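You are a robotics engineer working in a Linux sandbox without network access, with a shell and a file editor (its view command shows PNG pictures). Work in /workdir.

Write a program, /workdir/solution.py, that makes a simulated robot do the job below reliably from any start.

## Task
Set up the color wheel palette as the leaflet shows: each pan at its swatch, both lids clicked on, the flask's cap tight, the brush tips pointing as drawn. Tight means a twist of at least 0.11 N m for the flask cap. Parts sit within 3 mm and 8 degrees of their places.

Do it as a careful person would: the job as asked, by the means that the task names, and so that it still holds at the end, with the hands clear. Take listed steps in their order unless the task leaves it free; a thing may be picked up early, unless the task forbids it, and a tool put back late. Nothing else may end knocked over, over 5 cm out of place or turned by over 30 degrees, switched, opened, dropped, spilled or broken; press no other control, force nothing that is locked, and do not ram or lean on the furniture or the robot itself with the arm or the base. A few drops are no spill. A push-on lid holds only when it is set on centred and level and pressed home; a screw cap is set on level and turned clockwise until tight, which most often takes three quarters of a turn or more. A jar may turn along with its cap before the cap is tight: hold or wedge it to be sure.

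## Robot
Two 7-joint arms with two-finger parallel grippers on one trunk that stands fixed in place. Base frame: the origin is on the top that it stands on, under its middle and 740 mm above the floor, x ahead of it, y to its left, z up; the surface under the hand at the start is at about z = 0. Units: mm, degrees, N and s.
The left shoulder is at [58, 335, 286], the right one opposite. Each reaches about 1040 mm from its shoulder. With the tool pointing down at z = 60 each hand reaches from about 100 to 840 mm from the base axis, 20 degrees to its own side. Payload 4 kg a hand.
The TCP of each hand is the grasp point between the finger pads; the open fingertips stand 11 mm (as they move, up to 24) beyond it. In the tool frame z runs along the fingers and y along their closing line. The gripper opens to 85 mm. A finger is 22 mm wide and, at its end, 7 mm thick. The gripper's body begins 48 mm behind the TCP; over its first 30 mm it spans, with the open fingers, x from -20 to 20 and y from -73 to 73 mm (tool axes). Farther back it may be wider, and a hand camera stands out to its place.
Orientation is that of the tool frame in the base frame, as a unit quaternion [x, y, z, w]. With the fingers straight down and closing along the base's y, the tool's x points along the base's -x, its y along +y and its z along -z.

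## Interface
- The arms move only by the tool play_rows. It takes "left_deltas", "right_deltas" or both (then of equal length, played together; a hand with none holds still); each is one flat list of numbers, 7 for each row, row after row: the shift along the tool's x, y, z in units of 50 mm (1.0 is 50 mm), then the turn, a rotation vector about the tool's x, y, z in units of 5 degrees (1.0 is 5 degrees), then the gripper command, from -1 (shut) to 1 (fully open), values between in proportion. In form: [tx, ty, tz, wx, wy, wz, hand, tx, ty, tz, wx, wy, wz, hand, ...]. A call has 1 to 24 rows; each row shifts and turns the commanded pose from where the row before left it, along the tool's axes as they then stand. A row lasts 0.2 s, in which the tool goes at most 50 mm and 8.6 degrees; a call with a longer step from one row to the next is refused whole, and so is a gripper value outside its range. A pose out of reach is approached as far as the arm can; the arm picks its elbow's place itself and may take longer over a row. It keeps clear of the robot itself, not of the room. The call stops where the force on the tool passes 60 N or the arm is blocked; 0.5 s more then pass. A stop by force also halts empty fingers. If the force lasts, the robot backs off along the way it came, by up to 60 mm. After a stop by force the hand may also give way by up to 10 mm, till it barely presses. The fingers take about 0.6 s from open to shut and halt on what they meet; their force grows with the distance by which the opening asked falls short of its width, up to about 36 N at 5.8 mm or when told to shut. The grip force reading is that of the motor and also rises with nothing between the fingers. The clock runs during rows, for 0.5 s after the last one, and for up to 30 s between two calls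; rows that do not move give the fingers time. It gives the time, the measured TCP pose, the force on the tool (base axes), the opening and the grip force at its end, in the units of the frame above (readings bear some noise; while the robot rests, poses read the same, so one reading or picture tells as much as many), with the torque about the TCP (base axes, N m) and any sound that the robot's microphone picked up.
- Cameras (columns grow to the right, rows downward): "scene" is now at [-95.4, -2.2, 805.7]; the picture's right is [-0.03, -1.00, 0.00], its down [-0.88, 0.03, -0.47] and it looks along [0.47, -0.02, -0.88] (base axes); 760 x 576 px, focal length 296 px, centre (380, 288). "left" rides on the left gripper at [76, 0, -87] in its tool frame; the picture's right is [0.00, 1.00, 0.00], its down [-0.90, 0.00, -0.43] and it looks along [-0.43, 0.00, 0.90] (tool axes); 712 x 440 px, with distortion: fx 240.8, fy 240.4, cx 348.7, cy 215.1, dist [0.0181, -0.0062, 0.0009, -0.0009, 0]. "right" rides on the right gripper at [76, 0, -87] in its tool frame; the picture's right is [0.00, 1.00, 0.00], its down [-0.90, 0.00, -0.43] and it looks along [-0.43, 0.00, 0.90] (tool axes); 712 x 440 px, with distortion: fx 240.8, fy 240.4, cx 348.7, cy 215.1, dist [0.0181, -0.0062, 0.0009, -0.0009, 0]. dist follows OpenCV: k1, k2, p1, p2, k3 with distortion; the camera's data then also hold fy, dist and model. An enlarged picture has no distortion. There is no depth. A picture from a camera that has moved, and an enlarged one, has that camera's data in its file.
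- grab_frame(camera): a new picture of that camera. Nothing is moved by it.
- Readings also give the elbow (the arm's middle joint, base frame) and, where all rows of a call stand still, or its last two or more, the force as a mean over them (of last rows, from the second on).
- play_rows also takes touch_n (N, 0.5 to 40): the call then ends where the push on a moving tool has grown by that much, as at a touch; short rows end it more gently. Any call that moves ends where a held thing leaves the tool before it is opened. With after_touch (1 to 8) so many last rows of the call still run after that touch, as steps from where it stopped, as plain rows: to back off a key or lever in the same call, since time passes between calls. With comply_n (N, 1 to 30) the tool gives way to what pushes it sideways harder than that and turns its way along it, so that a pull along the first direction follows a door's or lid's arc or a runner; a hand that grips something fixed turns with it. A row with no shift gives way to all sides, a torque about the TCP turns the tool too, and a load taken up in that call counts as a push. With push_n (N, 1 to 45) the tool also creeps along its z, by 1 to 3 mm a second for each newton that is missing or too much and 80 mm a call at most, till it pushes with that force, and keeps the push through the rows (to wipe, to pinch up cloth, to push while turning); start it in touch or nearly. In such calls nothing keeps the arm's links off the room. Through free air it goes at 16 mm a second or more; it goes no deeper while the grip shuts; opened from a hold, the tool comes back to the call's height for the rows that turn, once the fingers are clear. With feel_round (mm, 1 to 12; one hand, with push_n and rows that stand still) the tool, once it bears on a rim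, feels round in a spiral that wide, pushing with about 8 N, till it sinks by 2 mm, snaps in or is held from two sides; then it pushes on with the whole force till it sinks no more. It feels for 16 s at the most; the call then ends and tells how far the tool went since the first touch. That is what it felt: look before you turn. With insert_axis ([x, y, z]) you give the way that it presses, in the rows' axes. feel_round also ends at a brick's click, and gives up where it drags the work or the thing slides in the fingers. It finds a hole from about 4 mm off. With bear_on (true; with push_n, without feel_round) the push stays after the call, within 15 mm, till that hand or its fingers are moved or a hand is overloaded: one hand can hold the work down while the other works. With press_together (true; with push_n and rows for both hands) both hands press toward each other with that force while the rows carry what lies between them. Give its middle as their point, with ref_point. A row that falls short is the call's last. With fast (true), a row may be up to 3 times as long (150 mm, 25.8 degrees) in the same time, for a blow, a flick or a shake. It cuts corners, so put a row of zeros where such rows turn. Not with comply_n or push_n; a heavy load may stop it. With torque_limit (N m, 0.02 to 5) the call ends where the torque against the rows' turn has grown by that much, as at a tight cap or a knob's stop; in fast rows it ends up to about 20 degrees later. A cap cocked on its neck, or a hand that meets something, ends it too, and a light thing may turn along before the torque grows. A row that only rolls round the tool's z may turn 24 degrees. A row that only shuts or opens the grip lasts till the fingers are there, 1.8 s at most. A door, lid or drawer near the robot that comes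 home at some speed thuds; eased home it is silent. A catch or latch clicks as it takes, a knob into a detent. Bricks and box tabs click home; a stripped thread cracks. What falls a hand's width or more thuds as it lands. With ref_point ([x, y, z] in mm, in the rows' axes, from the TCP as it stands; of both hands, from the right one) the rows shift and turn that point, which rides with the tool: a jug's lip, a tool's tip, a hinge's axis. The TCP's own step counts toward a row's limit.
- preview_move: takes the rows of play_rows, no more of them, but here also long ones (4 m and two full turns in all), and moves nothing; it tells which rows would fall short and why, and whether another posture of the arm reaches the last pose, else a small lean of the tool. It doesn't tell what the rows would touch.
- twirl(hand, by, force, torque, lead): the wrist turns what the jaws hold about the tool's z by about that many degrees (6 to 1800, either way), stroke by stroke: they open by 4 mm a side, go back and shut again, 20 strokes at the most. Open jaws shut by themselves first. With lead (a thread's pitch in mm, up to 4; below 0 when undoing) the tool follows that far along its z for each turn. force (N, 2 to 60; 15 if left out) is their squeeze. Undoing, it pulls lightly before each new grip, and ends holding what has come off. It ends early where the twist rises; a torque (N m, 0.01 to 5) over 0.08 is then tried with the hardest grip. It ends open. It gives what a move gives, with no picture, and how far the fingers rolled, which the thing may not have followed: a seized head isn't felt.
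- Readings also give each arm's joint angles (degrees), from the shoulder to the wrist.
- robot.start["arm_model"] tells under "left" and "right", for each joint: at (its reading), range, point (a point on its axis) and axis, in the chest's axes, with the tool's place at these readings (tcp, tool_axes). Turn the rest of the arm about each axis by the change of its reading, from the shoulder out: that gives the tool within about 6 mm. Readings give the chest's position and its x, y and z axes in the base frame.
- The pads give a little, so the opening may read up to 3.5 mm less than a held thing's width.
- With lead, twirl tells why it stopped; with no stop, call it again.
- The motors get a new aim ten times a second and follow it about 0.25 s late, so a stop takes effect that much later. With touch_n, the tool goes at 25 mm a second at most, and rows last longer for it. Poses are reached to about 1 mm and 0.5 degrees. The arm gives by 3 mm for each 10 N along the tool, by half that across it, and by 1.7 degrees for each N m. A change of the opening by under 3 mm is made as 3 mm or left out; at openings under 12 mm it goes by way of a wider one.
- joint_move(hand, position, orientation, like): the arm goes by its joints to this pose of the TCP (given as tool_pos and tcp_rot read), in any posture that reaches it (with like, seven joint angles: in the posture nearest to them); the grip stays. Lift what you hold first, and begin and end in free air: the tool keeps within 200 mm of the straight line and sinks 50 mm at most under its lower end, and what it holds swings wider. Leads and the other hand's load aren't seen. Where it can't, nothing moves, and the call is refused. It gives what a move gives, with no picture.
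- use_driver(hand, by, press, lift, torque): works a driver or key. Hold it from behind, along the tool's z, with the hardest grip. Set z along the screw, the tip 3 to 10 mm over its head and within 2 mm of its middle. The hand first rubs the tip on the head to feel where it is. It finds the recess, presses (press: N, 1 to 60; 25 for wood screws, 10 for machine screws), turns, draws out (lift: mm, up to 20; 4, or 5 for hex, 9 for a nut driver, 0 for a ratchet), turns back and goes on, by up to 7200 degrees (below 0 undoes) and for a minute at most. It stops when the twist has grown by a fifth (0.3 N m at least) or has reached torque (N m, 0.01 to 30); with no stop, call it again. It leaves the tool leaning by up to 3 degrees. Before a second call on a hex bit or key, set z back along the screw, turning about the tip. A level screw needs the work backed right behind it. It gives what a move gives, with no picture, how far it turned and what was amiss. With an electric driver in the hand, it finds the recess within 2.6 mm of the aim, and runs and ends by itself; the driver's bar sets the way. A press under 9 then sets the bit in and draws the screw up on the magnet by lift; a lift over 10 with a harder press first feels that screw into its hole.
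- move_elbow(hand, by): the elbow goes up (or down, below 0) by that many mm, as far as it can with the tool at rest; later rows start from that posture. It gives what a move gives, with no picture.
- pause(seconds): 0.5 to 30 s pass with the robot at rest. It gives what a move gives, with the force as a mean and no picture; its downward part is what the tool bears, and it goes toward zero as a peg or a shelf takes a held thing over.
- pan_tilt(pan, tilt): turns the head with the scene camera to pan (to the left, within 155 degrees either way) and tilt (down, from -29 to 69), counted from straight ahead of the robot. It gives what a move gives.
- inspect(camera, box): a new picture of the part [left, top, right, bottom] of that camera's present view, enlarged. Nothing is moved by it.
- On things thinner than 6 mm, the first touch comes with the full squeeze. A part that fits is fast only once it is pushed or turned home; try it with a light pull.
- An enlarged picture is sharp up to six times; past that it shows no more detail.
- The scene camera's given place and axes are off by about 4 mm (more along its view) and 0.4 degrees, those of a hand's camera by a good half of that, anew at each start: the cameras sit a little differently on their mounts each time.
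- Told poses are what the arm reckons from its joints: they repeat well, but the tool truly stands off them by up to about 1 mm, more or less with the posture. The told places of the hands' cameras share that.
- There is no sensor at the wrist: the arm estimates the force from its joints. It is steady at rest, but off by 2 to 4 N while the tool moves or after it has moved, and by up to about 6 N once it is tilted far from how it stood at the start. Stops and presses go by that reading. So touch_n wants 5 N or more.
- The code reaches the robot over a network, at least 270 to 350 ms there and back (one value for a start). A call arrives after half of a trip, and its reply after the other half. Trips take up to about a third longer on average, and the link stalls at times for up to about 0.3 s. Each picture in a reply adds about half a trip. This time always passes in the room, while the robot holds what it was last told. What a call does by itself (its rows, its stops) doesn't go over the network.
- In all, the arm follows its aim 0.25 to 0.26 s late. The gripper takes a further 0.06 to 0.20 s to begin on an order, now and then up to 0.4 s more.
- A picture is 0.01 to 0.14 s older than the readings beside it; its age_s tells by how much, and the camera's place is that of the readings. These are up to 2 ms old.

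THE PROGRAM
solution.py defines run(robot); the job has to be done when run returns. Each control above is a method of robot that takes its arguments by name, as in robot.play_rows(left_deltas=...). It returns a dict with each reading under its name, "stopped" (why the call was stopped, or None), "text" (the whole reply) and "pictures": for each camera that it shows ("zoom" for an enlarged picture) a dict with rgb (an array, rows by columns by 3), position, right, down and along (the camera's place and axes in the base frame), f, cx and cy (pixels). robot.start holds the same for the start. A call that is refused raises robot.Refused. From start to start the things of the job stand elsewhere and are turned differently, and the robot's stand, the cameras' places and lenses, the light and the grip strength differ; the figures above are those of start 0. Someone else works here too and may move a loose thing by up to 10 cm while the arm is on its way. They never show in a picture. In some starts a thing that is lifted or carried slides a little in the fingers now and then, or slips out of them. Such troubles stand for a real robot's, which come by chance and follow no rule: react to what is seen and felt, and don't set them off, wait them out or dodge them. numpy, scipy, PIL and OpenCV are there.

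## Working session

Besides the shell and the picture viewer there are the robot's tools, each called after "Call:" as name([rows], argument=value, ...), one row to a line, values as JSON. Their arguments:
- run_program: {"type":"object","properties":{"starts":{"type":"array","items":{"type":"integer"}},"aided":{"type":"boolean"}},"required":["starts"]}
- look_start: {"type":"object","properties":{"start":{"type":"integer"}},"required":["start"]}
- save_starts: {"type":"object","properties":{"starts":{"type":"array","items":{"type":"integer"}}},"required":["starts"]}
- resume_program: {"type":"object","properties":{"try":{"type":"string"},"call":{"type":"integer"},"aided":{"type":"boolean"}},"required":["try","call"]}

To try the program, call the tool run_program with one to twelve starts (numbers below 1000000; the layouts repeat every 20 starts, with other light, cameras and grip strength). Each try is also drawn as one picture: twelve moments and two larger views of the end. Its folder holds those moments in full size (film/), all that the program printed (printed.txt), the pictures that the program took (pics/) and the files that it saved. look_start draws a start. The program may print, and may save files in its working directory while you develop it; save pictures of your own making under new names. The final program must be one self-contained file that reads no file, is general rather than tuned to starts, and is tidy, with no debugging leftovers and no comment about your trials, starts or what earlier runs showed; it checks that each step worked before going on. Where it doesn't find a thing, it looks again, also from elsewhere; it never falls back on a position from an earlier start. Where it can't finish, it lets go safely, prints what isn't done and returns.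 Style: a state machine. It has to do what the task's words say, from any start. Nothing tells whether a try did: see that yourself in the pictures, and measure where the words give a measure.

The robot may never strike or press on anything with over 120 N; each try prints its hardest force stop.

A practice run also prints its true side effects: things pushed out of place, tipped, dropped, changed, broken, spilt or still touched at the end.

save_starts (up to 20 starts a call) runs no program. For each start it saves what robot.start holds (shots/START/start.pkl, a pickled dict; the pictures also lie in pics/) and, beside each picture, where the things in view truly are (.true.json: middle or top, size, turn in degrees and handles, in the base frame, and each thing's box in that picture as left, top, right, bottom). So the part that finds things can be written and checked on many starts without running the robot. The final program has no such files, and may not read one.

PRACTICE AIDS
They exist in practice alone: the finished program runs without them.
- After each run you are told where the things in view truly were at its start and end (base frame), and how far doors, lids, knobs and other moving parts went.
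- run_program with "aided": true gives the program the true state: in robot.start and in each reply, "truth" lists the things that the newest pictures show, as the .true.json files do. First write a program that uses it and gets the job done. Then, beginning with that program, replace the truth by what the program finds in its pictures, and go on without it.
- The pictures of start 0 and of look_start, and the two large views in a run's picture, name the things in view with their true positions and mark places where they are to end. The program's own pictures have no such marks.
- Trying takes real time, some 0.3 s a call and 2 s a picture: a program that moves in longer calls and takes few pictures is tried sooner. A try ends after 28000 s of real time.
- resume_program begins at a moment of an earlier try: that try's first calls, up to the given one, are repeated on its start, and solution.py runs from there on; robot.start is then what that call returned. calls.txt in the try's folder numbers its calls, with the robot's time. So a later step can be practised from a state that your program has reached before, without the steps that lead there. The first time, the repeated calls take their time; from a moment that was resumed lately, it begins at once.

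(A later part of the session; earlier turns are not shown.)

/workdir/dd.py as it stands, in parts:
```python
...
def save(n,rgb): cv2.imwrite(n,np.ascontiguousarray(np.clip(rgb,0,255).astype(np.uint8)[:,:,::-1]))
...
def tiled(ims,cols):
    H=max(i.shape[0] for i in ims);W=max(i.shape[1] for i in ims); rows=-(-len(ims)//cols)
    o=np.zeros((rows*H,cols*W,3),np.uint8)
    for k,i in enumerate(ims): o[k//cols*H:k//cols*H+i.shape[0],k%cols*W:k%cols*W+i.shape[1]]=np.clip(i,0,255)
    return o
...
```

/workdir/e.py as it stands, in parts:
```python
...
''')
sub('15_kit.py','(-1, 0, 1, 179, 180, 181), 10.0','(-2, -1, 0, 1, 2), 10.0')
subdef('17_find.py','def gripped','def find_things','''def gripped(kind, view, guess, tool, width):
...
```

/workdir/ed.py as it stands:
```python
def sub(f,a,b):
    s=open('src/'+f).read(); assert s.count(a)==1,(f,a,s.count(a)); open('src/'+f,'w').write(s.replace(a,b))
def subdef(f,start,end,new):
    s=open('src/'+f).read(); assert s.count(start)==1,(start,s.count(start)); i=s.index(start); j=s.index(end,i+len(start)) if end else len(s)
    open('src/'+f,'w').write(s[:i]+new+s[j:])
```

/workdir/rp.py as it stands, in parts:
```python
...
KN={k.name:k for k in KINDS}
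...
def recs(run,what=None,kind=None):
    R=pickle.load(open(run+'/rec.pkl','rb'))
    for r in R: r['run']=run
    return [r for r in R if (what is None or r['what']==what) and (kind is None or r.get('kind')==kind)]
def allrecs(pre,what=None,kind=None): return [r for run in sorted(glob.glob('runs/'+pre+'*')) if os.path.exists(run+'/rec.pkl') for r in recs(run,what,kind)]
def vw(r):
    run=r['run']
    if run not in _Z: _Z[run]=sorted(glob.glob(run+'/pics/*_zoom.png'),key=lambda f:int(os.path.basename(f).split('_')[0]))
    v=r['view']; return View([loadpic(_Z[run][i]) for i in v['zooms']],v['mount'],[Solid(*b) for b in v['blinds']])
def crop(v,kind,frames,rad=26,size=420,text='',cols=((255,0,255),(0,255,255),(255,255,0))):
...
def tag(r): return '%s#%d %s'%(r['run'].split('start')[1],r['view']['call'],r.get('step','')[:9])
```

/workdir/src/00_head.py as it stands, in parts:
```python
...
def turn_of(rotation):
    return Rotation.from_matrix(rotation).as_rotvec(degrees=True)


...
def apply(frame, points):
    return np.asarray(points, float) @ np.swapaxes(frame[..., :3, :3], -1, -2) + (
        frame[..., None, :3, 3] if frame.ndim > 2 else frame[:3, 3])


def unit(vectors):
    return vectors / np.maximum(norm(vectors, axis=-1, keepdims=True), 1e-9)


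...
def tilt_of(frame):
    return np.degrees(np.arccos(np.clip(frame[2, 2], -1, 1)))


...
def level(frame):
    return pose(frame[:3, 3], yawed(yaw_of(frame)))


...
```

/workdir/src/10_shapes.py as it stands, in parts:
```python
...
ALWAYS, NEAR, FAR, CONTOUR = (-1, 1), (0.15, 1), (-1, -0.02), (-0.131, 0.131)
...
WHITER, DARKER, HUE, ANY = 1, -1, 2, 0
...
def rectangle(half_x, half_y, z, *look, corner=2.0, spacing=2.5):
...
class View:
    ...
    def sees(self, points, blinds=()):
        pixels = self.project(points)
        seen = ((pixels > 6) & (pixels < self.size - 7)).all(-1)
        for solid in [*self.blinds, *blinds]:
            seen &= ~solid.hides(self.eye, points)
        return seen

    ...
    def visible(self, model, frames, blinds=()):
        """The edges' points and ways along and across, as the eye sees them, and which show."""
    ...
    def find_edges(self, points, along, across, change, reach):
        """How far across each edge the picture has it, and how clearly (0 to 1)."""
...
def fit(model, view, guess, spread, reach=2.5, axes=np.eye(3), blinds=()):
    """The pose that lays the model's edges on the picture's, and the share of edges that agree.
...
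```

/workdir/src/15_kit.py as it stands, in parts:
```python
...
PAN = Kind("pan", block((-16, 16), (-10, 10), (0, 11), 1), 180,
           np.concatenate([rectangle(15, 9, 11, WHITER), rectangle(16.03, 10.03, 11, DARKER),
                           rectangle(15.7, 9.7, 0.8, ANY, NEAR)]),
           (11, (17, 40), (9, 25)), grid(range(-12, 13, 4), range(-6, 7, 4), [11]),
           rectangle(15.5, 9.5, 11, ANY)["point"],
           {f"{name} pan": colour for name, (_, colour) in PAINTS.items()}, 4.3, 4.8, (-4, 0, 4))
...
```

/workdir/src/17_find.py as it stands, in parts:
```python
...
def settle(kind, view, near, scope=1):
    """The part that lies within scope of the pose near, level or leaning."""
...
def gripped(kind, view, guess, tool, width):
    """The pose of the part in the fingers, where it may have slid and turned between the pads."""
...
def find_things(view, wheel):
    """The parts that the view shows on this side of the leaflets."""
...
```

```bash
cd /workdir; cat > d5.py <<'EOF'
from rp import *
pre=sys.argv[1]; kn=sys.argv[2]
R=allrecs(pre,'held',kn); ims=[]; A=[]
W={'pan':20,'cup':36,'lid':42,'flask':38,'cap':28,'brush':9.6}[kn]
for r in R:
    v=vw(r); k=KN[kn]; T=r['tool']
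    loc=inv(T)@r['guess']
    w=32 if kn=='pan' and abs(loc[1,0])>.7 else W
    f,a=gripped(k,v,r['guess'],T,w)
    d=(inv(T)@f-loc)[:3,3]; dr=turn_of((inv(T)@f@inv(loc))[:3,:3])
    d0=(inv(T)@r['out'][0]-loc)[:3,3]
    A.append(a)
    if norm(d)>2 or norm(d0)>2 or a<0.7 or norm(dr)>3:
        print(tag(r),'w',w,'new',d.round(1),dr.round(1),'%.2f'%a,'old',d0.round(1),'%.2f'%r['out'][1])
        ims.append(crop(v,k,[f,r['guess']],rad=26 if kn!='brush' else 75,size=330,text=tag(r),cols=((255,0,255),None)))
print(len(R),np.percentile(A,[0,5,25,50,75]))
if ims: save('v/d5.png',tiled(ims[:24],6))
EOF
python d5.py 013 pan
```

```text
1#36 scarlet p w 20 new [ 1.5 -0.3  0.4] [0.  3.1 0.1] 1.00 old [-1.2 -0.   3.6] 0.79
1#42 scarlet p w 20 new [ 2.4  0.2 -3.6] [ 0.1  2.6 -0.2] 1.00 old [-0.4  0.  -0.3] 0.81
1#61 orange pa w 20 new [ 1.1 -0.3  0.7] [0.  3.5 0.1] 0.98 old [ 0.8 -0.3  1.1] 0.85
1#127 ochre pan w 20 new [-0.4 -0.7  0. ] [-0.1 -0.2  0. ] 1.00 old [-5.5 -0.2  6.2] 0.74
1#130 ochre pan w 20 new [ 5.   0.3 -5.5] [-0.   2.8  0. ] 1.00 old [ 2.7  0.3 -4.8] 1.00
1#133 ochre pan w 20 new [ 1.9  0.4 -0.3] [-0.   5.1 -0. ] 1.00 old [-0.2  0.4 -0.2] 0.88
1#137 ochre pan w 20 new [ 2.  -0.6 -0.3] [-0.  5.  0.] 1.00 old [-0.1 -0.6 -0.1] 0.83
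1#156 lemon pan w 20 new [ 1.2 -0.   0.5] [0.  4.2 0.1] 1.00 old [0.1 0.  1.8] 0.87
1#241 turquoise w 20 new [2.1 0.  0. ] [-0.2  4.7  0.1] 1.00 old [-0.   0.   0.1] 0.96
1#260 ultramari w 20 new [0.9 0.2 0.1] [-0.   3.3  0.1] 1.00 old [ 1.   0.2 -0.1] 0.88
1#283 violet pa w 32 new [-1.5  0.6 -0.1] [-0.1 -6.2  0. ] 1.00 old [-1.2  0.1 -0.4] 0.77
1#302 rose pan w 20 new [-0.9  0.6  0.1] [-0.1 -1.4  0.4] 1.00 old [-2.   0.5 -0.1] 0.83
1#305 rose pan w 20 new [ 1.  -0.2  0.7] [-0.1  4.4  0. ] 1.00 old [ 2.2 -0.2 -0.8] 0.83
1#308 rose pan w 20 new [-2.1 -0.1  2.2] [-0.2 13.5 -0.1] 1.00 old [-2.8 -0.1  2.9] 1.00
1#333 black pan w 20 new [1.  0.5 0.4] [-0.   3.3  0.1] 1.00 old [-0.3  0.6  2. ] 0.96
1#372 umber pan w 20 new [1.3 0.  0.3] [-0.2  3.5  0.1] 1.00 old [-2.2 -0.1  4.7] 0.79
2#36 scarlet p w 20 new [ 1.2 -0.2  0.2] [ 0.   3.4 -0.1] 0.95 old [-1.5  0.1  3.4] 0.87
2#39 scarlet p w 20 new [ 2.6 -0.3 -2.6] [ 0.2  2.4 -0.3] 0.96 old [0.2 0.  0.2] 0.84
2#55 orange pa w 20 new [-0.9 -1.   0. ] [-0.  -0.8  0. ] 0.99 old [-1.9 -0.9 -0. ] 0.81
2#58 orange pa w 20 new [ 1.  -0.1  0.5] [0.  3.6 0. ] 0.99 old [-2.2  0.2  4.2] 0.96
2#167 ochre pan w 20 new [ 1.5  0.3 -0.2] [ 0.1  3.8 -0. ] 0.93 old [-0.5  0.1  0.1] 0.87
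2#170 ochre pan w 20 new [ 1.9  0.4 -0.1] [0.1 4.5 0.2] 0.79 old [-0.2  0.2  0.2] 0.84
2#174 ochre pan w 20 new [ 1.7  0.2 -0. ] [0.1 3.6 0.4] 0.87 old [-0.1  0.   0.4] 0.84
2#178 ochre pan w 20 new [ 1.7 -0.4 -0.1] [0.1 3.1 0.3] 0.69 old [ 0.3 -0.5  0.2] 0.83
2#197 lemon pan w 20 new [0.3 0.6 0.5] [ 0.   3.4 -0.1] 1.00 old [0.7 0.6 0. ] 1.00
2#216 turquoise w 20 new [-0.6 -1.   0. ] [-0.  -0.8  0. ] 0.94 old [-6.1 -0.2  7.7] 0.68
2#219 turquoise w 20 new [-0.3  0.1 -0. ] [ 0.1 -1.4  0. ] 0.69 old [ 0.2  0.1 -0.7] 0.77
2#273 ultramari w 20 new [0.7 0.1 1.1] [-0.   2.8 -0.1] 0.98 old [-1.  -0.1  3. ] 0.89
2#295 violet pa w 20 new [-0.6 -0.1  0.2] [ 0.1 -0.5  0.1] 0.92 old [-3.1 -0.1  1.7] 0.90
2#298 violet pa w 20 new [ 1.9 -0.2 -0.1] [0.  4.  0.1] 0.98 old [-2.   0.3  4.6] 0.79
2#301 violet pa w 20 new [ 4.  -0.5 -5. ] [-0.   2.7 -0.2] 1.00 old [ 0.1  0.1 -0.3] 0.76
2#322 violet pa w 20 new [-0.6 -0.1  0. ] [ 0.2 -0.7  0.2] 0.93 old [-2.9 -0.1  1.2] 0.88
2#325 violet pa w 20 new [ 1.5  0.  -0.3] [0.2 3.9 0.2] 0.98 old [-0.9 -0.1  2.7] 0.88
2#380 violet pa w 20 new [0.8 0.4 0.5] [-0.1  3.6 -0.1] 0.88 old [-1.7  0.5  3.4] 0.83
2#414 rose pan w 20 new [0.4 0.1 0.7] [-0.   3.6 -0.1] 0.92 old [-0.6  0.1 -0.2] 0.91
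2#433 black pan w 20 new [1.1 0.3 0.5] [-0.1  3.3 -0. ] 1.00 old [0.7 0.3 0.6] 0.81
2#504 sap green w 20 new [1.1 0.4 0.5] [-0.   3.5  0.1] 1.00 old [-0.4  0.5  2.2] 0.99
3#36 scarlet p w 20 new [0.7 0.3 0.4] [-0.1  3.4  0.1] 1.00 old [0.8 0.3 0.3] 0.86
3#122 ochre pan w 20 new [-0.8 -0.6  0.3] [ 0.1 -0.8  0.2] 1.00 old [-3.8 -0.6  1.9] 0.91
3#145 lemon pan w 20 new [0.7 0.4 0.1] [0.  4.  0.2] 1.00 old [ 0.9  0.4 -0.1] 0.95
3#170 turquoise w 20 new [1.2 0.6 0. ] [0.  5.2 0.1] 1.00 old [-0.9  0.6  0.2] 1.00
3#174 turquoise w 20 new [1.6 0.1 0.2] [0.  4.1 0.1] 0.75 old [-0.2  0.1  0.3] 0.96
3#178 turquoise w 20 new [ 2.  -0.4 -0. ] [-0.   5.5 -0. ] 1.00 old [-0.3 -0.4  0.2] 1.00
3#182 turquoise w 20 new [ 1.7 -0.2 -0.3] [-0.   5.1  0. ] 1.00 old [-0.5 -0.3  0.1] 0.92
3#186 turquoise w 20 new [ 2.9  0.4 -0.5] [-0.   5.3  0.1] 1.00 old [0.5 0.4 0. ] 0.94
3#341 rose pan w 32 new [-0.4 -0.8  0.1] [-0.1 -1.1  0.2] 0.93 old [-4.1 -0.1  4.3] 0.81
3#344 rose pan w 32 new [ 4.1  0.1 -3.6] [ 0.3  4.  -0.1] 0.96 old [ 2.5 -0.  -2. ] 0.94
3#353 rose pan w 32 new [ 2.3 -0.7 -2.2] [0.  2.7 0.1] 0.96 old [-0.4 -0.2  0.8] 0.87
3#356 rose pan w 32 new [ 2.9 -0.5 -3.4] [0.2 2.8 0.1] 0.95 old [-0.3  0.1  0.2] 0.87
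3#405 black pan w 20 new [0.9 0.  0.6] [-0.1  3.8  0.2] 1.00 old [-0.2  0.   1.9] 0.91
3#443 umber pan w 20 new [0.2 0.2 0.2] [ 0.2 -0.3 -0.3] 0.65 old [ 2.1  0.2 -2.3] 0.86
4#63 orange pa w 20 new [-0.4  0.7  0.1] [-0.1 -0.4  0.2] 0.96 old [-3.   0.5  3.2] 0.78
4#85 ochre pan w 20 new [-0.1 -0.2  0.2] [ 0.   0.  -0.1] 1.00 old [-1.7 -0.2  1.8] 0.94
4#123 turquoise w 20 new [-0.4  0.6  0.3] [-0.  -0.4  0.3] 0.99 old [-2.2  0.7  2.2] 0.99
4#145 ultramari w 20 new [1.4 0.  0.4] [0.1 3.9 0.2] 1.00 old [-1.7 -0.3  4.2] 0.82
4#148 ultramari w 20 new [ 2.8  0.4 -3.3] [-0.   3.2  0.3] 1.00 old [ 0. -0.  0.] 0.82
4#167 violet pa w 20 new [0.9 0.4 0.5] [-0.   4.1  0.1] 1.00 old [ 2.   0.5 -0.8] 0.85
4#170 violet pa w 20 new [-0.4 -0.1  0.5] [ 0.  -0.4  0.1] 1.00 old [-4.   0.   4.9] 0.82
4#173 violet pa w 20 new [ 3.  -0.3 -3.4] [0.1 3.1 0.1] 0.98 old [ 0.4 -0.1 -0.2] 0.80
4#189 rose pan w 20 new [-1.2  0.9 -0. ] [-0.  -0.9  0. ] 1.00 old [-2.   0.8 -0.1] 0.82
4#192 rose pan w 20 new [ 0.   0.4 -0.2] [ 0.  -2.7 -0.1] 0.68 old [ 0.7  0.5 -0.7] 0.69
4#196 rose pan w 20 new [ 1.  -0.4  0.7] [-0.1  5.1  0.1] 1.00 old [ 0.4 -0.2  1. ] 0.75
4#199 rose pan w 20 new [0.5 0.1 0.8] [ 0.  16.3  0.1] 0.96 old [-2.5 -0.2  4.4] 0.87
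4#202 rose pan w 20 new [ 2.2 -0.3 -3.8] [-0.1  2.9  0.3] 0.90 old [-0.6 -0.2 -0.5] 0.72
4#218 black pan w 20 new [-1.4 -0.2 -0.2] [ 0.1 -0.4 -0.2] 0.98 old [-2.2 -0.2 -0.5] 1.00
4#221 black pan w 20 new [ 1.3 -0.3  0.9] [0.3 3.1 0. ] 1.00 old [ 0.7 -0.2 -0.7] 0.82
4#225 black pan w 20 new [ 0.9 -0.1  0.6] [0.1 4.9 0.1] 1.00 old [-2.2 -0.4  4.4] 0.83
4#258 gray pan w 20 new [0.6 0.2 0.4] [-0.1  3.   0.1] 0.91 old [-0.6  0.2  0.5] 0.68
4#296 umber pan w 20 new [0.6 0.1 0.3] [0.1 3.6 0. ] 1.00 old [0.8 0.1 0.1] 0.85
4#299 umber pan w 20 new [-0.4 -0.2  0.1] [0.1 0.2 0. ] 0.95 old [-3.1 -0.4  3.4] 0.88
4#318 sap green w 20 new [-1.6 -0.8 -0. ] [-0.1 -0.6  0.3] 1.00 old [-2.3 -0.8 -0.1] 0.80
5#52 scarlet p w 20 new [ 1.5 -0.3  0.3] [ 0.1  3.5 -0.1] 0.99 old [ 0.7 -0.3  1. ] 0.86
5#71 orange pa w 20 new [0.8 0.  0.2] [ 0.   2.2 -0. ] 0.92 old [-1.4  0.1  2.8] 0.94
5#93 ochre pan w 20 new [-1.  -1.2  0. ] [-0.1 -0.6  0.2] 1.00 old [-1.9 -1.1 -1.6] 0.76
5#96 ochre pan w 20 new [1.4 0.9 1.9] [0.  5.8 0.3] 0.93 old [ 5.1  0.5 -2.8] 0.79
5#121 ochre pan w 20 new [0.9 0.4 0.2] [-0.1  3.4  0.2] 1.00 old [ 1.1  0.4 -0. ] 0.87
5#133 ochre pan w 20 new [0.6 0.1 0.3] [ 0.   3.1 -0. ] 1.00 old [0.8 0.1 0. ] 0.88
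5#153 lemon pan w 20 new [-1.9  0.  -0.4] [-0.   0.1  0.2] 1.00 old [-2.2  0.  -0.8] 0.83
5#156 lemon pan w 20 new [ 1.5 -0.6  0.6] [-0.1  1.7  0.3] 1.00 old [-1.7 -0.6  4.3] 0.96
5#162 lemon pan w 20 new [ 2.3  0.2 -3.6] [0.  2.7 0. ] 1.00 old [-0.5  0.1 -0.2] 0.82
5#165 lemon pan w 20 new [ 2.5  0.2 -3.4] [-0.   3.2  0.1] 1.00 old [-0.1  0.  -0.3] 0.82
5#171 lemon pan w 20 new [ 3.1  0.3 -3.3] [-0.   2.5  0.1] 1.00 old [ 0.5  0.1 -0.3] 0.85
5#242 ultramari w 20 new [ 1.5 -0.3  0.5] [0.  3.6 0.2] 1.00 old [-1.8 -0.2  4.6] 0.84
5#245 ultramari w 20 new [ 3.3  0.1 -3.7] [0.1 3.  0. ] 1.00 old [ 0.5 -0.  -0.3] 0.88
5#285 rose pan w 20 new [ 0.2 -0.1  0.3] [-0.1 -0.7  0.1] 0.98 old [-3.   0.1  4.1] 0.95
5#288 rose pan w 20 new [ 2.4 -0.  -2.8] [0.  2.7 0. ] 1.00 old [-0.  0.  0.] 0.95
5#324 rose pan w 20 new [ 0.9 -0.2  0.2] [ 0.1  3.6 -0. ] 1.00 old [ 0.8 -0.2  0.2] 0.87
5#347 black pan w 20 new [ 1.  -0.   0.7] [-0.1  2.4  0.1] 1.00 old [-1.2  0.   3.3] 0.95
5#402 umber pan w 20 new [ 1.7 -0.   0. ] [ 0.   4.9 -0. ] 1.00 old [-0.4 -0.1  0.1] 0.83
5#424 sap green w 20 new [ 1.  -0.2  0.7] [0.  4.9 0. ] 1.00 old [-2.4  0.1  4.7] 0.94
7#38 scarlet p w 20 new [1.3 0.1 0.5] [-0.1  3.5  0.1] 1.00 old [-0.9  0.1  3.1] 0.92
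7#60 orange pa w 20 new [ 0.9 -0.2  0.5] [ 0.1  3.3 -0. ] 0.92 old [-0.1 -0.1  1.6] 0.84
7#95 ochre pan w 20 new [ 0.3  0.1 -0. ] [ 0.1  1.2 -0.1] 0.90 old [-2.1  0.1  0.9] 0.96
7#98 ochre pan w 20 new [ 2.1  0.  -0.4] [ 0.1  4.6 -0. ] 0.93 old [ 0.1  0.  -0.2] 0.73
7#225 ochre pan w 20 new [ 1.5 -0.2 -0. ] [ 0.1  4.2 -0. ] 0.95 old [-0.5 -0.2  0.1] 0.84
7#229 ochre pan w 20 new [ 2.  -0.1 -0.2] [ 0.1  4.8 -0.1] 0.90 old [ 0.  -0.1 -0. ] 0.73
7#233 ochre pan w 20 new [ 1.1 -0.   1.2] [0.1 4.4 0. ] 0.88 old [-0.1 -0.   0.2] 0.73
7#414 turquoise w 20 new [-0.1  0.7  0.1] [0.  0.1 0. ] 1.00 old [-2.9  0.6  1.3] 0.83
7#417 turquoise w 20 new [ 2.2 -0.5 -0.4] [-0.   4.8  0. ] 0.96 old [ 0.3 -0.5 -0.3] 0.69
7#433 ultramari w 32 new [-1.2  0.9  0.2] [ 0.2 -0.7 -0.3] 0.96 old [-4.6  0.4  4.1] 0.86
7#436 ultramari w 32 new [ 3.6 -0.1 -3.4] [ 0.1  3.2 -0.1] 0.89 old [ 2.2 -0.1 -2.5] 0.87
7#477 violet pa w 20 new [-1.9 -0.5  0.2] [ 0.2 -0.8 -0.1] 0.99 old [-4.1 -0.6  1.1] 0.92
7#480 violet pa w 20 new [ 1.3 -0.6  0.2] [0.2 4.4 0. ] 1.00 old [-3.3 -0.2  6. ] 0.82
7#483 violet pa w 20 new [ 5.5  0.3 -5.4] [  0.1 -14.6  -0.3] 0.75 old [ 1.1  0.1 -0.9] 0.71
7#527 rose pan w 20 new [ 0.8 -0.3  0.3] [ 0.2  3.3 -0.1] 1.00 old [-2.   0.   3.7] 0.84
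7#530 rose pan w 20 new [ 2.9 -0.  -3.1] [ 0.2  2.7 -0.2] 0.89 old [ 0.3  0.3 -0.1] 0.74
7#570 rose pan w 20 new [ 1.2 -0.1  0.2] [ 0.1  2.5 -0. ] 1.00 old [-1.3 -0.4  3.1] 0.85
7#573 rose pan w 20 new [ 2.   0.6 -2.5] [0.1 2.3 0.3] 1.00 old [-0.4  0.4  0.3] 0.85
7#576 rose pan w 20 new [ 2.8  0.1 -2.8] [0.2 2.4 0.1] 1.00 old [ 0.3 -0.2  0.1] 0.87
7#593 black pan w 20 new [-1.7  0.4 -0.7] [-0.1  0.2  0.2] 0.99 old [-1.9  0.4 -2.9] 0.98
7#596 black pan w 20 new [ 0.5 -0.   2.1] [-0.1  3.8  0. ] 1.00 old [ 0.2 -0.1 -0.3] 0.85
7#612 black pan w 20 new [0.9 0.  1.1] [ 0.   3.9 -0.1] 1.00 old [0.2 0.  0.2] 0.87
7#659 black pan w 32 new [0.2 0.2 0.6] [ 0.1 -0.1 -0. ] 0.95 old [-3.  -0.3  4.1] 0.85
7#662 black pan w 32 new [ 2.8  0.3 -3.7] [0.  3.1 0.2] 0.95 old [-0.3 -0.2 -0.2] 0.84
7#681 gray pan w 20 new [ 0.1 -0.8  0.3] [ 0.1 -0.  -0. ] 0.90 old [-3.3 -0.4  4.4] 0.75
7#684 gray pan w 20 new [ 2.9 -0.2 -3.1] [ 0.1  2.7 -0.2] 0.90 old [ 0.3  0.1 -0.1] 0.66
7#848 sap green w 20 new [ 0.8 -0.1  0.3] [-0.1  3.4  0. ] 1.00 old [ 0.8 -0.1  0.3] 0.82
346 [0.65 0.87 0.96 1.   1.  ]
```

```bash
cd /workdir; cat > d6.py <<'EOF'
from rp import *
R=allrecs('013','held','pan'); ims=[]
want={('1',33),('1',36),('4',142),('4',145),('5',49),('5',52),('1',153),('1',156)}
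for r in R:
    s=r['run'].split('start')[1]
    if (s,r['view']['call']) in want:
        v=vw(r); k=KN['pan']; T=r['tool']; loc=inv(T)@r['guess']
        f,a=gripped(k,v,r['guess'],T,20)
        print(tag(r),(inv(T)@f)[:3,3],turn_of((inv(T)@f@inv(loc))[:3,:3]),'guess',loc[:3,3],'tilt',tilt_of(f),tilt_of(r['guess']),a)
        ims.append(crop(v,k,[f,r['guess']],rad=26,size=460,text=tag(r),cols=((255,0,255),None)))
save('v/d5.png',tiled(ims,4))
EOF
python d6.py
```

```text
1#33 scarlet p [-0.48 -0.65 29.5 ] [-0.07 -0.98  0.32] guess [-0.66  0.   29.47] tilt 1.2038524373884096 0.2191000703220376 0.9791201897552935
1#36 scarlet p [ 0.03 -0.88 29.81] [0.03 3.14 0.1 ] guess [-1.5  -0.6  29.41] tilt 2.891284439679586 0.25001911302471125 1.0
1#153 lemon pan [ 0.84  0.2  28.99] [-0.03 -1.24  0.15] guess [ 0.75  0.   28.79] tilt 1.081613758455146 0.17732767676770278 1.0
1#156 lemon pan [ 0.68  0.18 29.34] [0.02 4.21 0.15] guess [-0.48  0.19 28.88] tilt 4.019321059313537 0.26590770430093463 1.0
4#142 ultramari [ 0.44  0.07 29.1 ] [ 0.06 -0.99 -0.35] guess [ 0.05  0.   28.86] tilt 0.8705930669875158 0.11918786016759648 1.0
4#145 ultramari [ 0.95  0.08 29.29] [0.05 3.94 0.16] guess [-0.47  0.07 28.87] tilt 3.9222266101955228 0.1680097192479939 1.0
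5#49 scarlet p [-0.18 -0.61 29.2 ] [ 0.06 -0.5  -0.27] guess [ 0.15  0.   29.16] tilt 0.6695384558615513 0.26208113075429185 1.0
5#52 scarlet p [ 0.24 -0.92 29.48] [ 0.07  3.46 -0.05] guess [-1.24 -0.62 29.15] tilt 3.1986378831902584 0.2619061006034702 0.9862045418083942
```

View /workdir/v/d5.png

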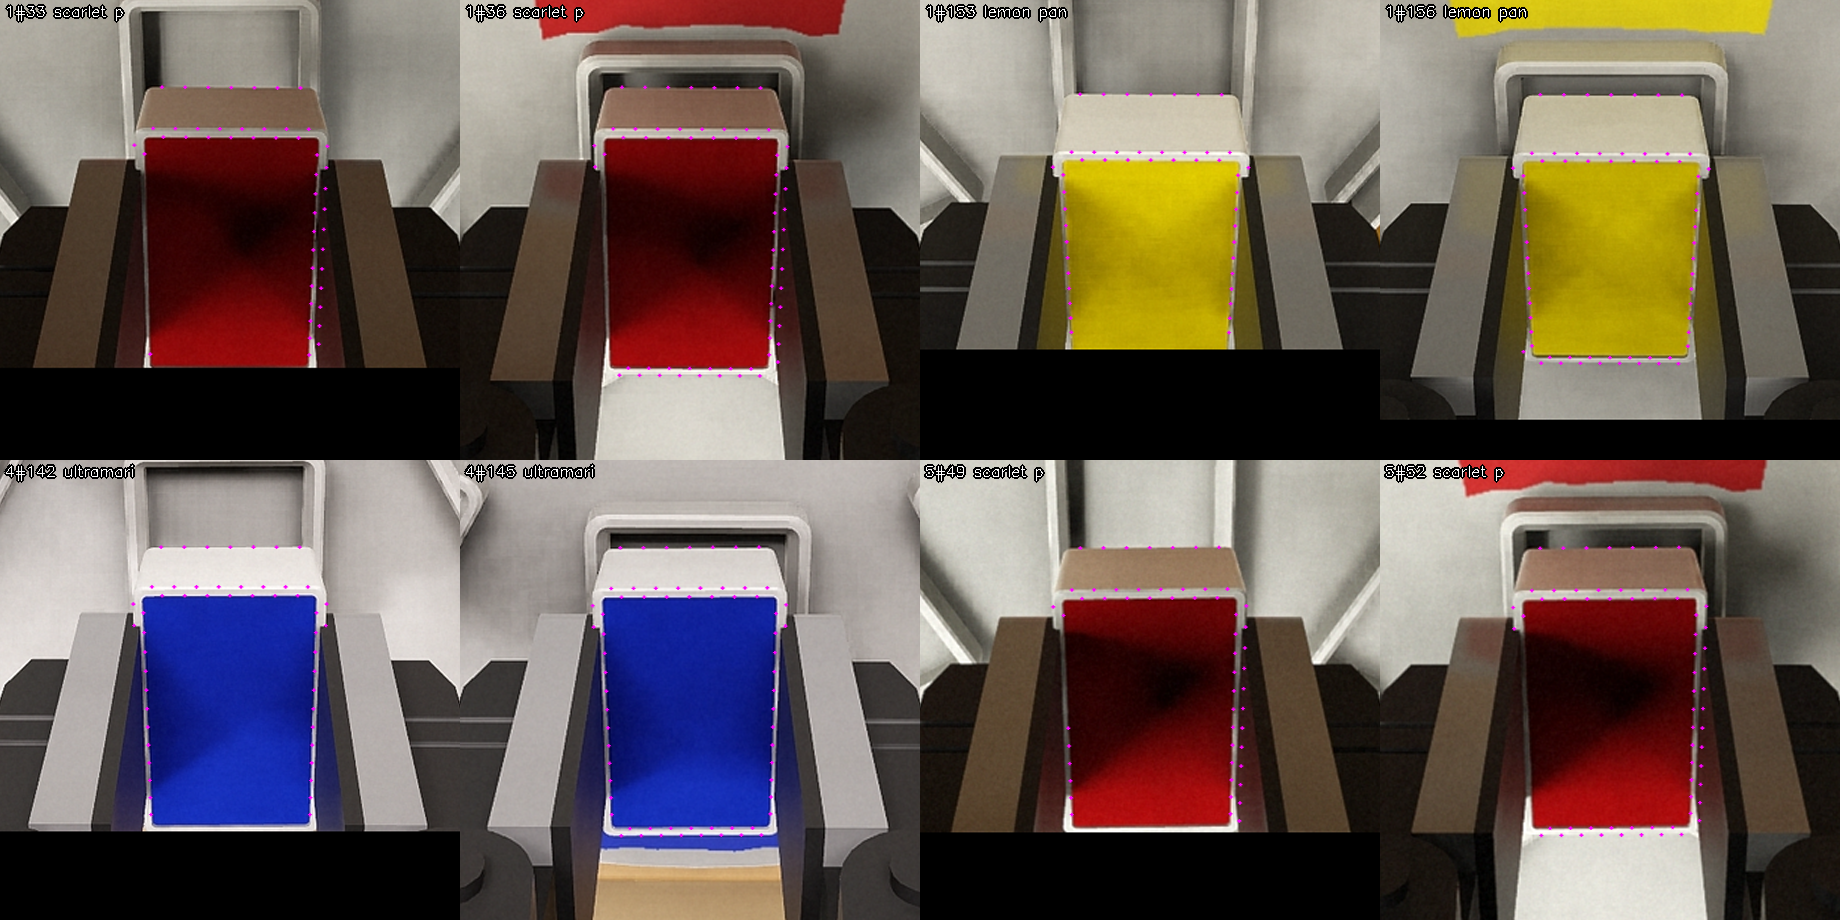

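```bash
cd /workdir; cat > d7.py <<'EOF'
from rp import *
import collections
k=PAN; m=k.model
def groups(v,f,model,blinds=()):
    P,al,ac,sh=v.visible(model,f,blinds)
    miss,cl=v.find_edges(P,al,ac,model['change'],1.0)
    out=model['out']@f[:3,:3].T; toeye=unit((v.eye-P))
    fac=(out*toeye).sum(1)
    res={}
    for i in np.flatnonzero(sh&(cl>.5)):
        ring='in' if model['change'][i]==1 else 'out' if model['change'][i]==-1 else 'foot'
        side=('end' if abs(model['out'][i,0])>.5 else 'side')+('N' if fac[i]>.25 else 'F' if fac[i]<-.25 else '0')
        res.setdefault((ring,side),[]).append((miss[i],fac[i]))
    return {a:np.median(b,0) for a,b in res.items()}
for what in ('near','held'):
    G=collections.defaultdict(list); prev=None
    for r in allrecs('013',what,'pan'):
        v=vw(r)
        if what=='near':
            f,a=fit(m,v,level(r['out'][0]),(3,3,5,.01,.01,6),1.5); model=m
        else:
            T=r['tool']; loc=inv(T)@r['guess']
            if abs(loc[1,3])<1e-6: prev=loc
            if abs(prev[1,0])>.7: continue
            x,y,_=apply(prev,m['point']).T
            model=m[(x>13)|(np.abs(y)<9.4)]
            f,a=fit(model,v,T@prev,(3,1,3,.01,.01,1),2,T[:3,:3])
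            if a>.9: G['d',(v.sees(apply(f,[[-15*np.sign(prev[0,0]),0,11]]))[0])].append((inv(T)@f-prev)[[0,2],3])
        if a<.85: continue
        for g,x in groups(v,f,model).items(): G[g].append(x)
    print(what)
    for g in sorted(G,key=str): print('  ',g,len(G[g]),np.median(G[g],0),np.std(G[g],0))
EOF
python d7.py
```

```text
near
   ('foot', 'end0') 4 [-0.14  0.23] [0.01 0.01]
   ('foot', 'endN') 65 [-0.12  0.42] [0.1  0.11]
   ('foot', 'sideN') 6 [-0.14  0.42] [0.02 0.06]
   ('in', 'end0') 20 [ 0.02 -0.1 ] [0.03 0.11]
   ('in', 'endF') 77 [ 0.05 -0.59] [0.09 0.14]
   ('in', 'endN') 68 [0.   0.44] [0.04 0.12]
   ('in', 'side0') 82 [ 0.   -0.06] [0.02 0.  ]
   ('in', 'sideF') 6 [-0.02 -0.54] [0.07 0.06]
   ('in', 'sideN') 6 [0.   0.45] [0.03 0.07]
   ('out', 'end0') 21 [ 0.03 -0.09] [0.06 0.12]
   ('out', 'endF') 77 [-0.02 -0.59] [0.04 0.14]
   ('out', 'endN') 67 [0.09 0.44] [0.06 0.12]
   ('out', 'side0') 82 [-0.   -0.07] [0.02 0.02]
   ('out', 'sideF') 7 [ 0.   -0.54] [0.02 0.11]
   ('out', 'sideN') 6 [0.08 0.44] [0.01 0.07]
held
   ('d', np.False_) 61 [-0.65  0.55] [0.53 0.54]
   ('d', np.True_) 245 [-0.28  0.22] [0.52 0.54]
   ('foot', 'endN') 243 [-0.07  0.47] [0.06 0.13]
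   ('in', 'end0') 71 [-0.01  0.15] [0.03 0.12]
   ('in', 'endF') 231 [ 0.07 -0.65] [0.06 0.16]
   ('in', 'endN') 243 [-0.01  0.51] [0.05 0.13]
   ('in', 'side0') 314 [-0.02 -0.07] [0.03 0.01]
   ('out', 'end0') 71 [0.04 0.14] [0.04 0.13]
   ('out', 'endF') 207 [-0.03 -0.65] [0.09 0.16]
   ('out', 'endN') 241 [0.1 0.5] [0.06 0.13]
   ('out', 'side0') 227 [ 0.   -0.08] [0.12 0.  ]
```

```bash
cd /workdir; python - <<'EOF'
from ed import *
sub('15_kit.py','''rectangle(15, 9, 11, WHITER), rectangle(16.03, 10.03, 11, DARKER),
                           rectangle(15.7, 9.7, 0.8, ANY, NEAR)]''','''rectangle(15.04, 9, 11.05, WHITER), rectangle(16.1, 10.05, 10.9, DARKER),
                           rectangle(15.7, 9.7, 1.05, ANY, NEAR)]''')
EOF
cat > d8.py <<'EOF'
from rp import *
kn=sys.argv[2]; k=KN[kn]; W={'pan':20,'cup':36,'lid':42,'flask':38,'cap':28,'brush':9.6}[kn]
D={0:[],1:[]}; n=0
for r in allrecs(sys.argv[1],'held',kn):
    v=vw(r); T=r['tool']; loc=inv(T)@r['guess']
    if abs(loc[1,3])<1e-6: cur=loc; n=0
    w=32 if kn=='pan' and abs(cur[1,0])>.7 else W
    f,a=gripped(k,v,T@cur,T,w); new=inv(T)@f
    d=np.r_[(new-cur)[:3,3],turn_of((new@inv(cur))[:3,:3]),a]
    if n<2: D[n].append(d)
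    if norm(d[:3])>2 or norm(d[3:6])>2.5 or a<.7: print(tag(r),n,w,d.round(2))
    cur=new; n+=1
for n in D: print(n,len(D[n]),np.median(D[n],0),np.std(D[n],0))
EOF
python d8.py 013 pan
```

```text
1#283 violet pa 1 32 [ -3.23   0.69   0.14  -0.13 -11.33   0.06   1.  ]
5#194 lemon pan 0 32 [-0.14 -0.97 -0.02 -0.08  2.77  0.08  0.93]
5#197 lemon pan 1 32 [-0.1  -0.28  0.05  0.08 -2.76 -0.06  0.98]
5#263 violet pa 0 32 [ 0.28  0.31  0.01  0.02  2.76 -0.06  0.9 ]
0 94 [-0.22 -0.02  0.1  -0.01  0.21  0.05  0.99] [0.54 0.6  0.21 0.11 0.65 0.21 0.04]
1 94 [ 0.06 -0.03  0.05  0.01 -0.06  0.05  1.  ] [0.5  0.39 0.18 0.1  1.24 0.09 0.03]
```

```bash
cd /workdir; for k in cup lid flask cap brush; do echo $k; python d8.py 013 $k; done
```

```text
cup
0 12 [-0.06 -0.43  0.02 -0.    0.1   0.    0.91] [0.47 0.75 0.22 0.15 0.16 0.04 0.07]
1 12 [0.1  0.25 0.02 0.02 0.08 0.02 0.92] [0.42 0.58 0.2  0.08 0.23 0.01 0.06]
lid
5#517 left cup' 0 42 [-0.29 -0.35  0.21  0.11 -3.09  0.01  0.99]
0 12 [-0.29 -0.18 -0.06  0.   -0.15  0.    0.97] [0.36 0.56 0.23 0.15 0.82 0.03 0.04]
1 12 [ 0.07  0.09 -0.04  0.04 -0.1   0.    0.98] [0.35 0.4  0.2  0.1  0.23 0.01 0.04]
flask
0 6 [-0.23  0.37 -0.36 -0.07  0.42 -0.02  0.95] [0.23 0.33 0.22 0.13 0.06 0.19 0.01]
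1 6 [ 0.07  0.13  0.04 -0.02 -0.34 -0.01  0.89] [0.29 0.16 0.16 0.03 0.1  0.1  0.03]
cap
2#637 flask's c 0 28 [-1.15  0.9  -0.49 -0.18 -5.1  -0.01  0.81]
2#640 flask's c 1 28 [  0.44  -0.33  -5.04  -0.01 -30.07  -0.     1.  ]
0 6 [-0.55  0.07 -0.59 -0.08 -0.49 -0.    0.91] [0.27 0.45 0.31 0.07 1.73 0.01 0.05]
1 6 [ 0.33 -0.01 -0.07 -0.04  0.   -0.    0.91] [ 0.27  0.24  1.85  0.06 11.23  0.    0.04]
brush
1#575 green bru 0 9.6 [ 6.3  -0.47  6.41  0.01  9.65  0.03  0.8 ]
2#660 green bru 0 9.6 [ 6.31 -0.25 -0.61 -0.02  8.48 -0.35  0.65]
2#663 green bru 1 9.6 [ 0.14 -0.54 -0.11 -0.04 -0.76 -0.3   0.67]
2#710 red brush 0 9.6 [-0.04  0.18 -0.2  -0.    0.11  0.15  0.64]
3#658 green bru 0 9.6 [-5.2   0.1  -3.97 -0.02 -7.81  0.34  0.94]
4#472 green bru 0 9.6 [ 6.14 -0.15  0.93  0.    7.81 -0.13  0.77]
4#475 green bru 1 9.6 [ -2.39   0.1   -2.62   0.01 -11.7    0.2    0.98]
4#491 red brush 0 9.6 [ 6.01 -0.37  5.85  0.02  9.43  0.24  0.83]
0 15 [ 0.15 -0.1  -0.16 -0.   -0.64  0.16  0.97] [3.28 0.47 2.44 0.01 4.83 0.2  0.13]
1 15 [-0.21  0.    0.04  0.   -0.2  -0.04  1.  ] [0.66 0.38 0.66 0.01 2.9  0.11 0.11]
```

```bash
cd /workdir; cat > d9.py <<'EOF'
from rp import *
ims=[]
for run,call,pl in (('013_start2',230,(268,117)),('013_start3',None,None),('013_start7',None,None)):
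    R=recs('runs/'+run)
    for i,r in enumerate(R):
        if r['what']=='sits' and r['kind']=='pan' and (abs((r['out'][0]-r['seat'])[2,3])>2.2 or norm((r['out'][0]-r['seat'])[:2,3])>2.2):
            v=vw(r); t=settle(PAN,v,r['seat'],2); print(tag(r),'sits',(inv(r['seat'])@t.frame)[:3,3],tilt_of(t.frame),t.agreement)
            ims.append(crop(v,PAN,[t.frame],rad=36,size=300,text=tag(r)))
            s=next(x for x in R[i:] if x['what']=='stock'); v=vw(s)
            old=[f for k,f in s['things'] if norm((f-r['seat'])[:2,3])<25]
            new=[t for t in find_things(v,s['wheel']) if norm((t.frame-r['seat'])[:2,3])<25]
            print('   old',[((inv(r['seat'])@f)[:3,3],round(tilt_of(f),1)) for f in old],'new',[(t.kind.name,(inv(r['seat'])@t.frame)[:3,3],round(tilt_of(t.frame),1),round(t.agreement,2),round(t.grain,2)) for t in new])
            ims.append(crop(v,PAN,[t.frame for t in new] or [r['seat']],rad=36,size=300,text=tag(s)))
save('v/d5.png',tiled(ims,6))
EOF
python d9.py
```

```text
2#65 orange pa sits [ 2.81 -0.02  2.6 ] 7.1765280627935555 0.8803343764325271
   old [(array([1.99, 0.41, 1.83]), np.float64(4.7))] new [('pan', array([ 3.96, -0.05,  1.82]), np.float64(10.1), np.float64(0.92), 0.3)]
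2#223 turquoise sits [-6.64 -0.42  2.88] 11.169638182942908 0.9724106126312352
   old [(array([-5.31, -2.77, -2.31]), np.float64(9.1))] new [('pan', array([-6.87, -0.41,  1.92]), np.float64(11.0), np.float64(0.97), 0.3)]
2#305 violet pa sits [-3.49 -0.02  2.22] 11.459627327790184 0.7323825988041409
   old [(array([-4.54,  2.6 , -2.05]), np.float64(9.3))] new [('pan', array([-5.93,  0.47,  1.74]), np.float64(11.1), np.float64(0.9), 0.3)]
2#332 violet pa sits [-3.81  0.67  2.48] 8.918610569763658 0.8383602269893528
   old [(array([-3.23,  3.5 , -1.94]), np.float64(9.1))] new [('pan', array([-4.57,  1.35,  1.82]), np.float64(10.6), np.float64(0.92), 0.3)]
3#360 rose pan sits [-0.33  2.72  2.49] 0.0014896246124111744 0.5799133800652782
   old [(array([-3.37,  2.43, -2.6 ]), np.float64(15.1))] new [('pan', array([-0.55,  4.4 ,  2.96]), np.float64(17.6), np.float64(1.0), 0.3)]
7#487 violet pa sits [-3.65  0.16  2.46] 11.484507311404178 0.7297725767278758
   old [(array([-3.58,  2.48, -2.51]), np.float64(8.4))] new [('pan', array([-5.05,  0.23,  1.56]), np.float64(10.4), np.float64(0.95), 0.3)]
7#534 rose pan sits [-3.4  -0.17  2.91] 10.03623230178353 0.987006628476094
   old [(array([-3.19,  0.22,  1.2 ]), np.float64(9.9))] new [('pan', array([-1.7 , -0.51,  1.58]), np.float64(4.7), np.float64(0.92), 0.3)]
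```

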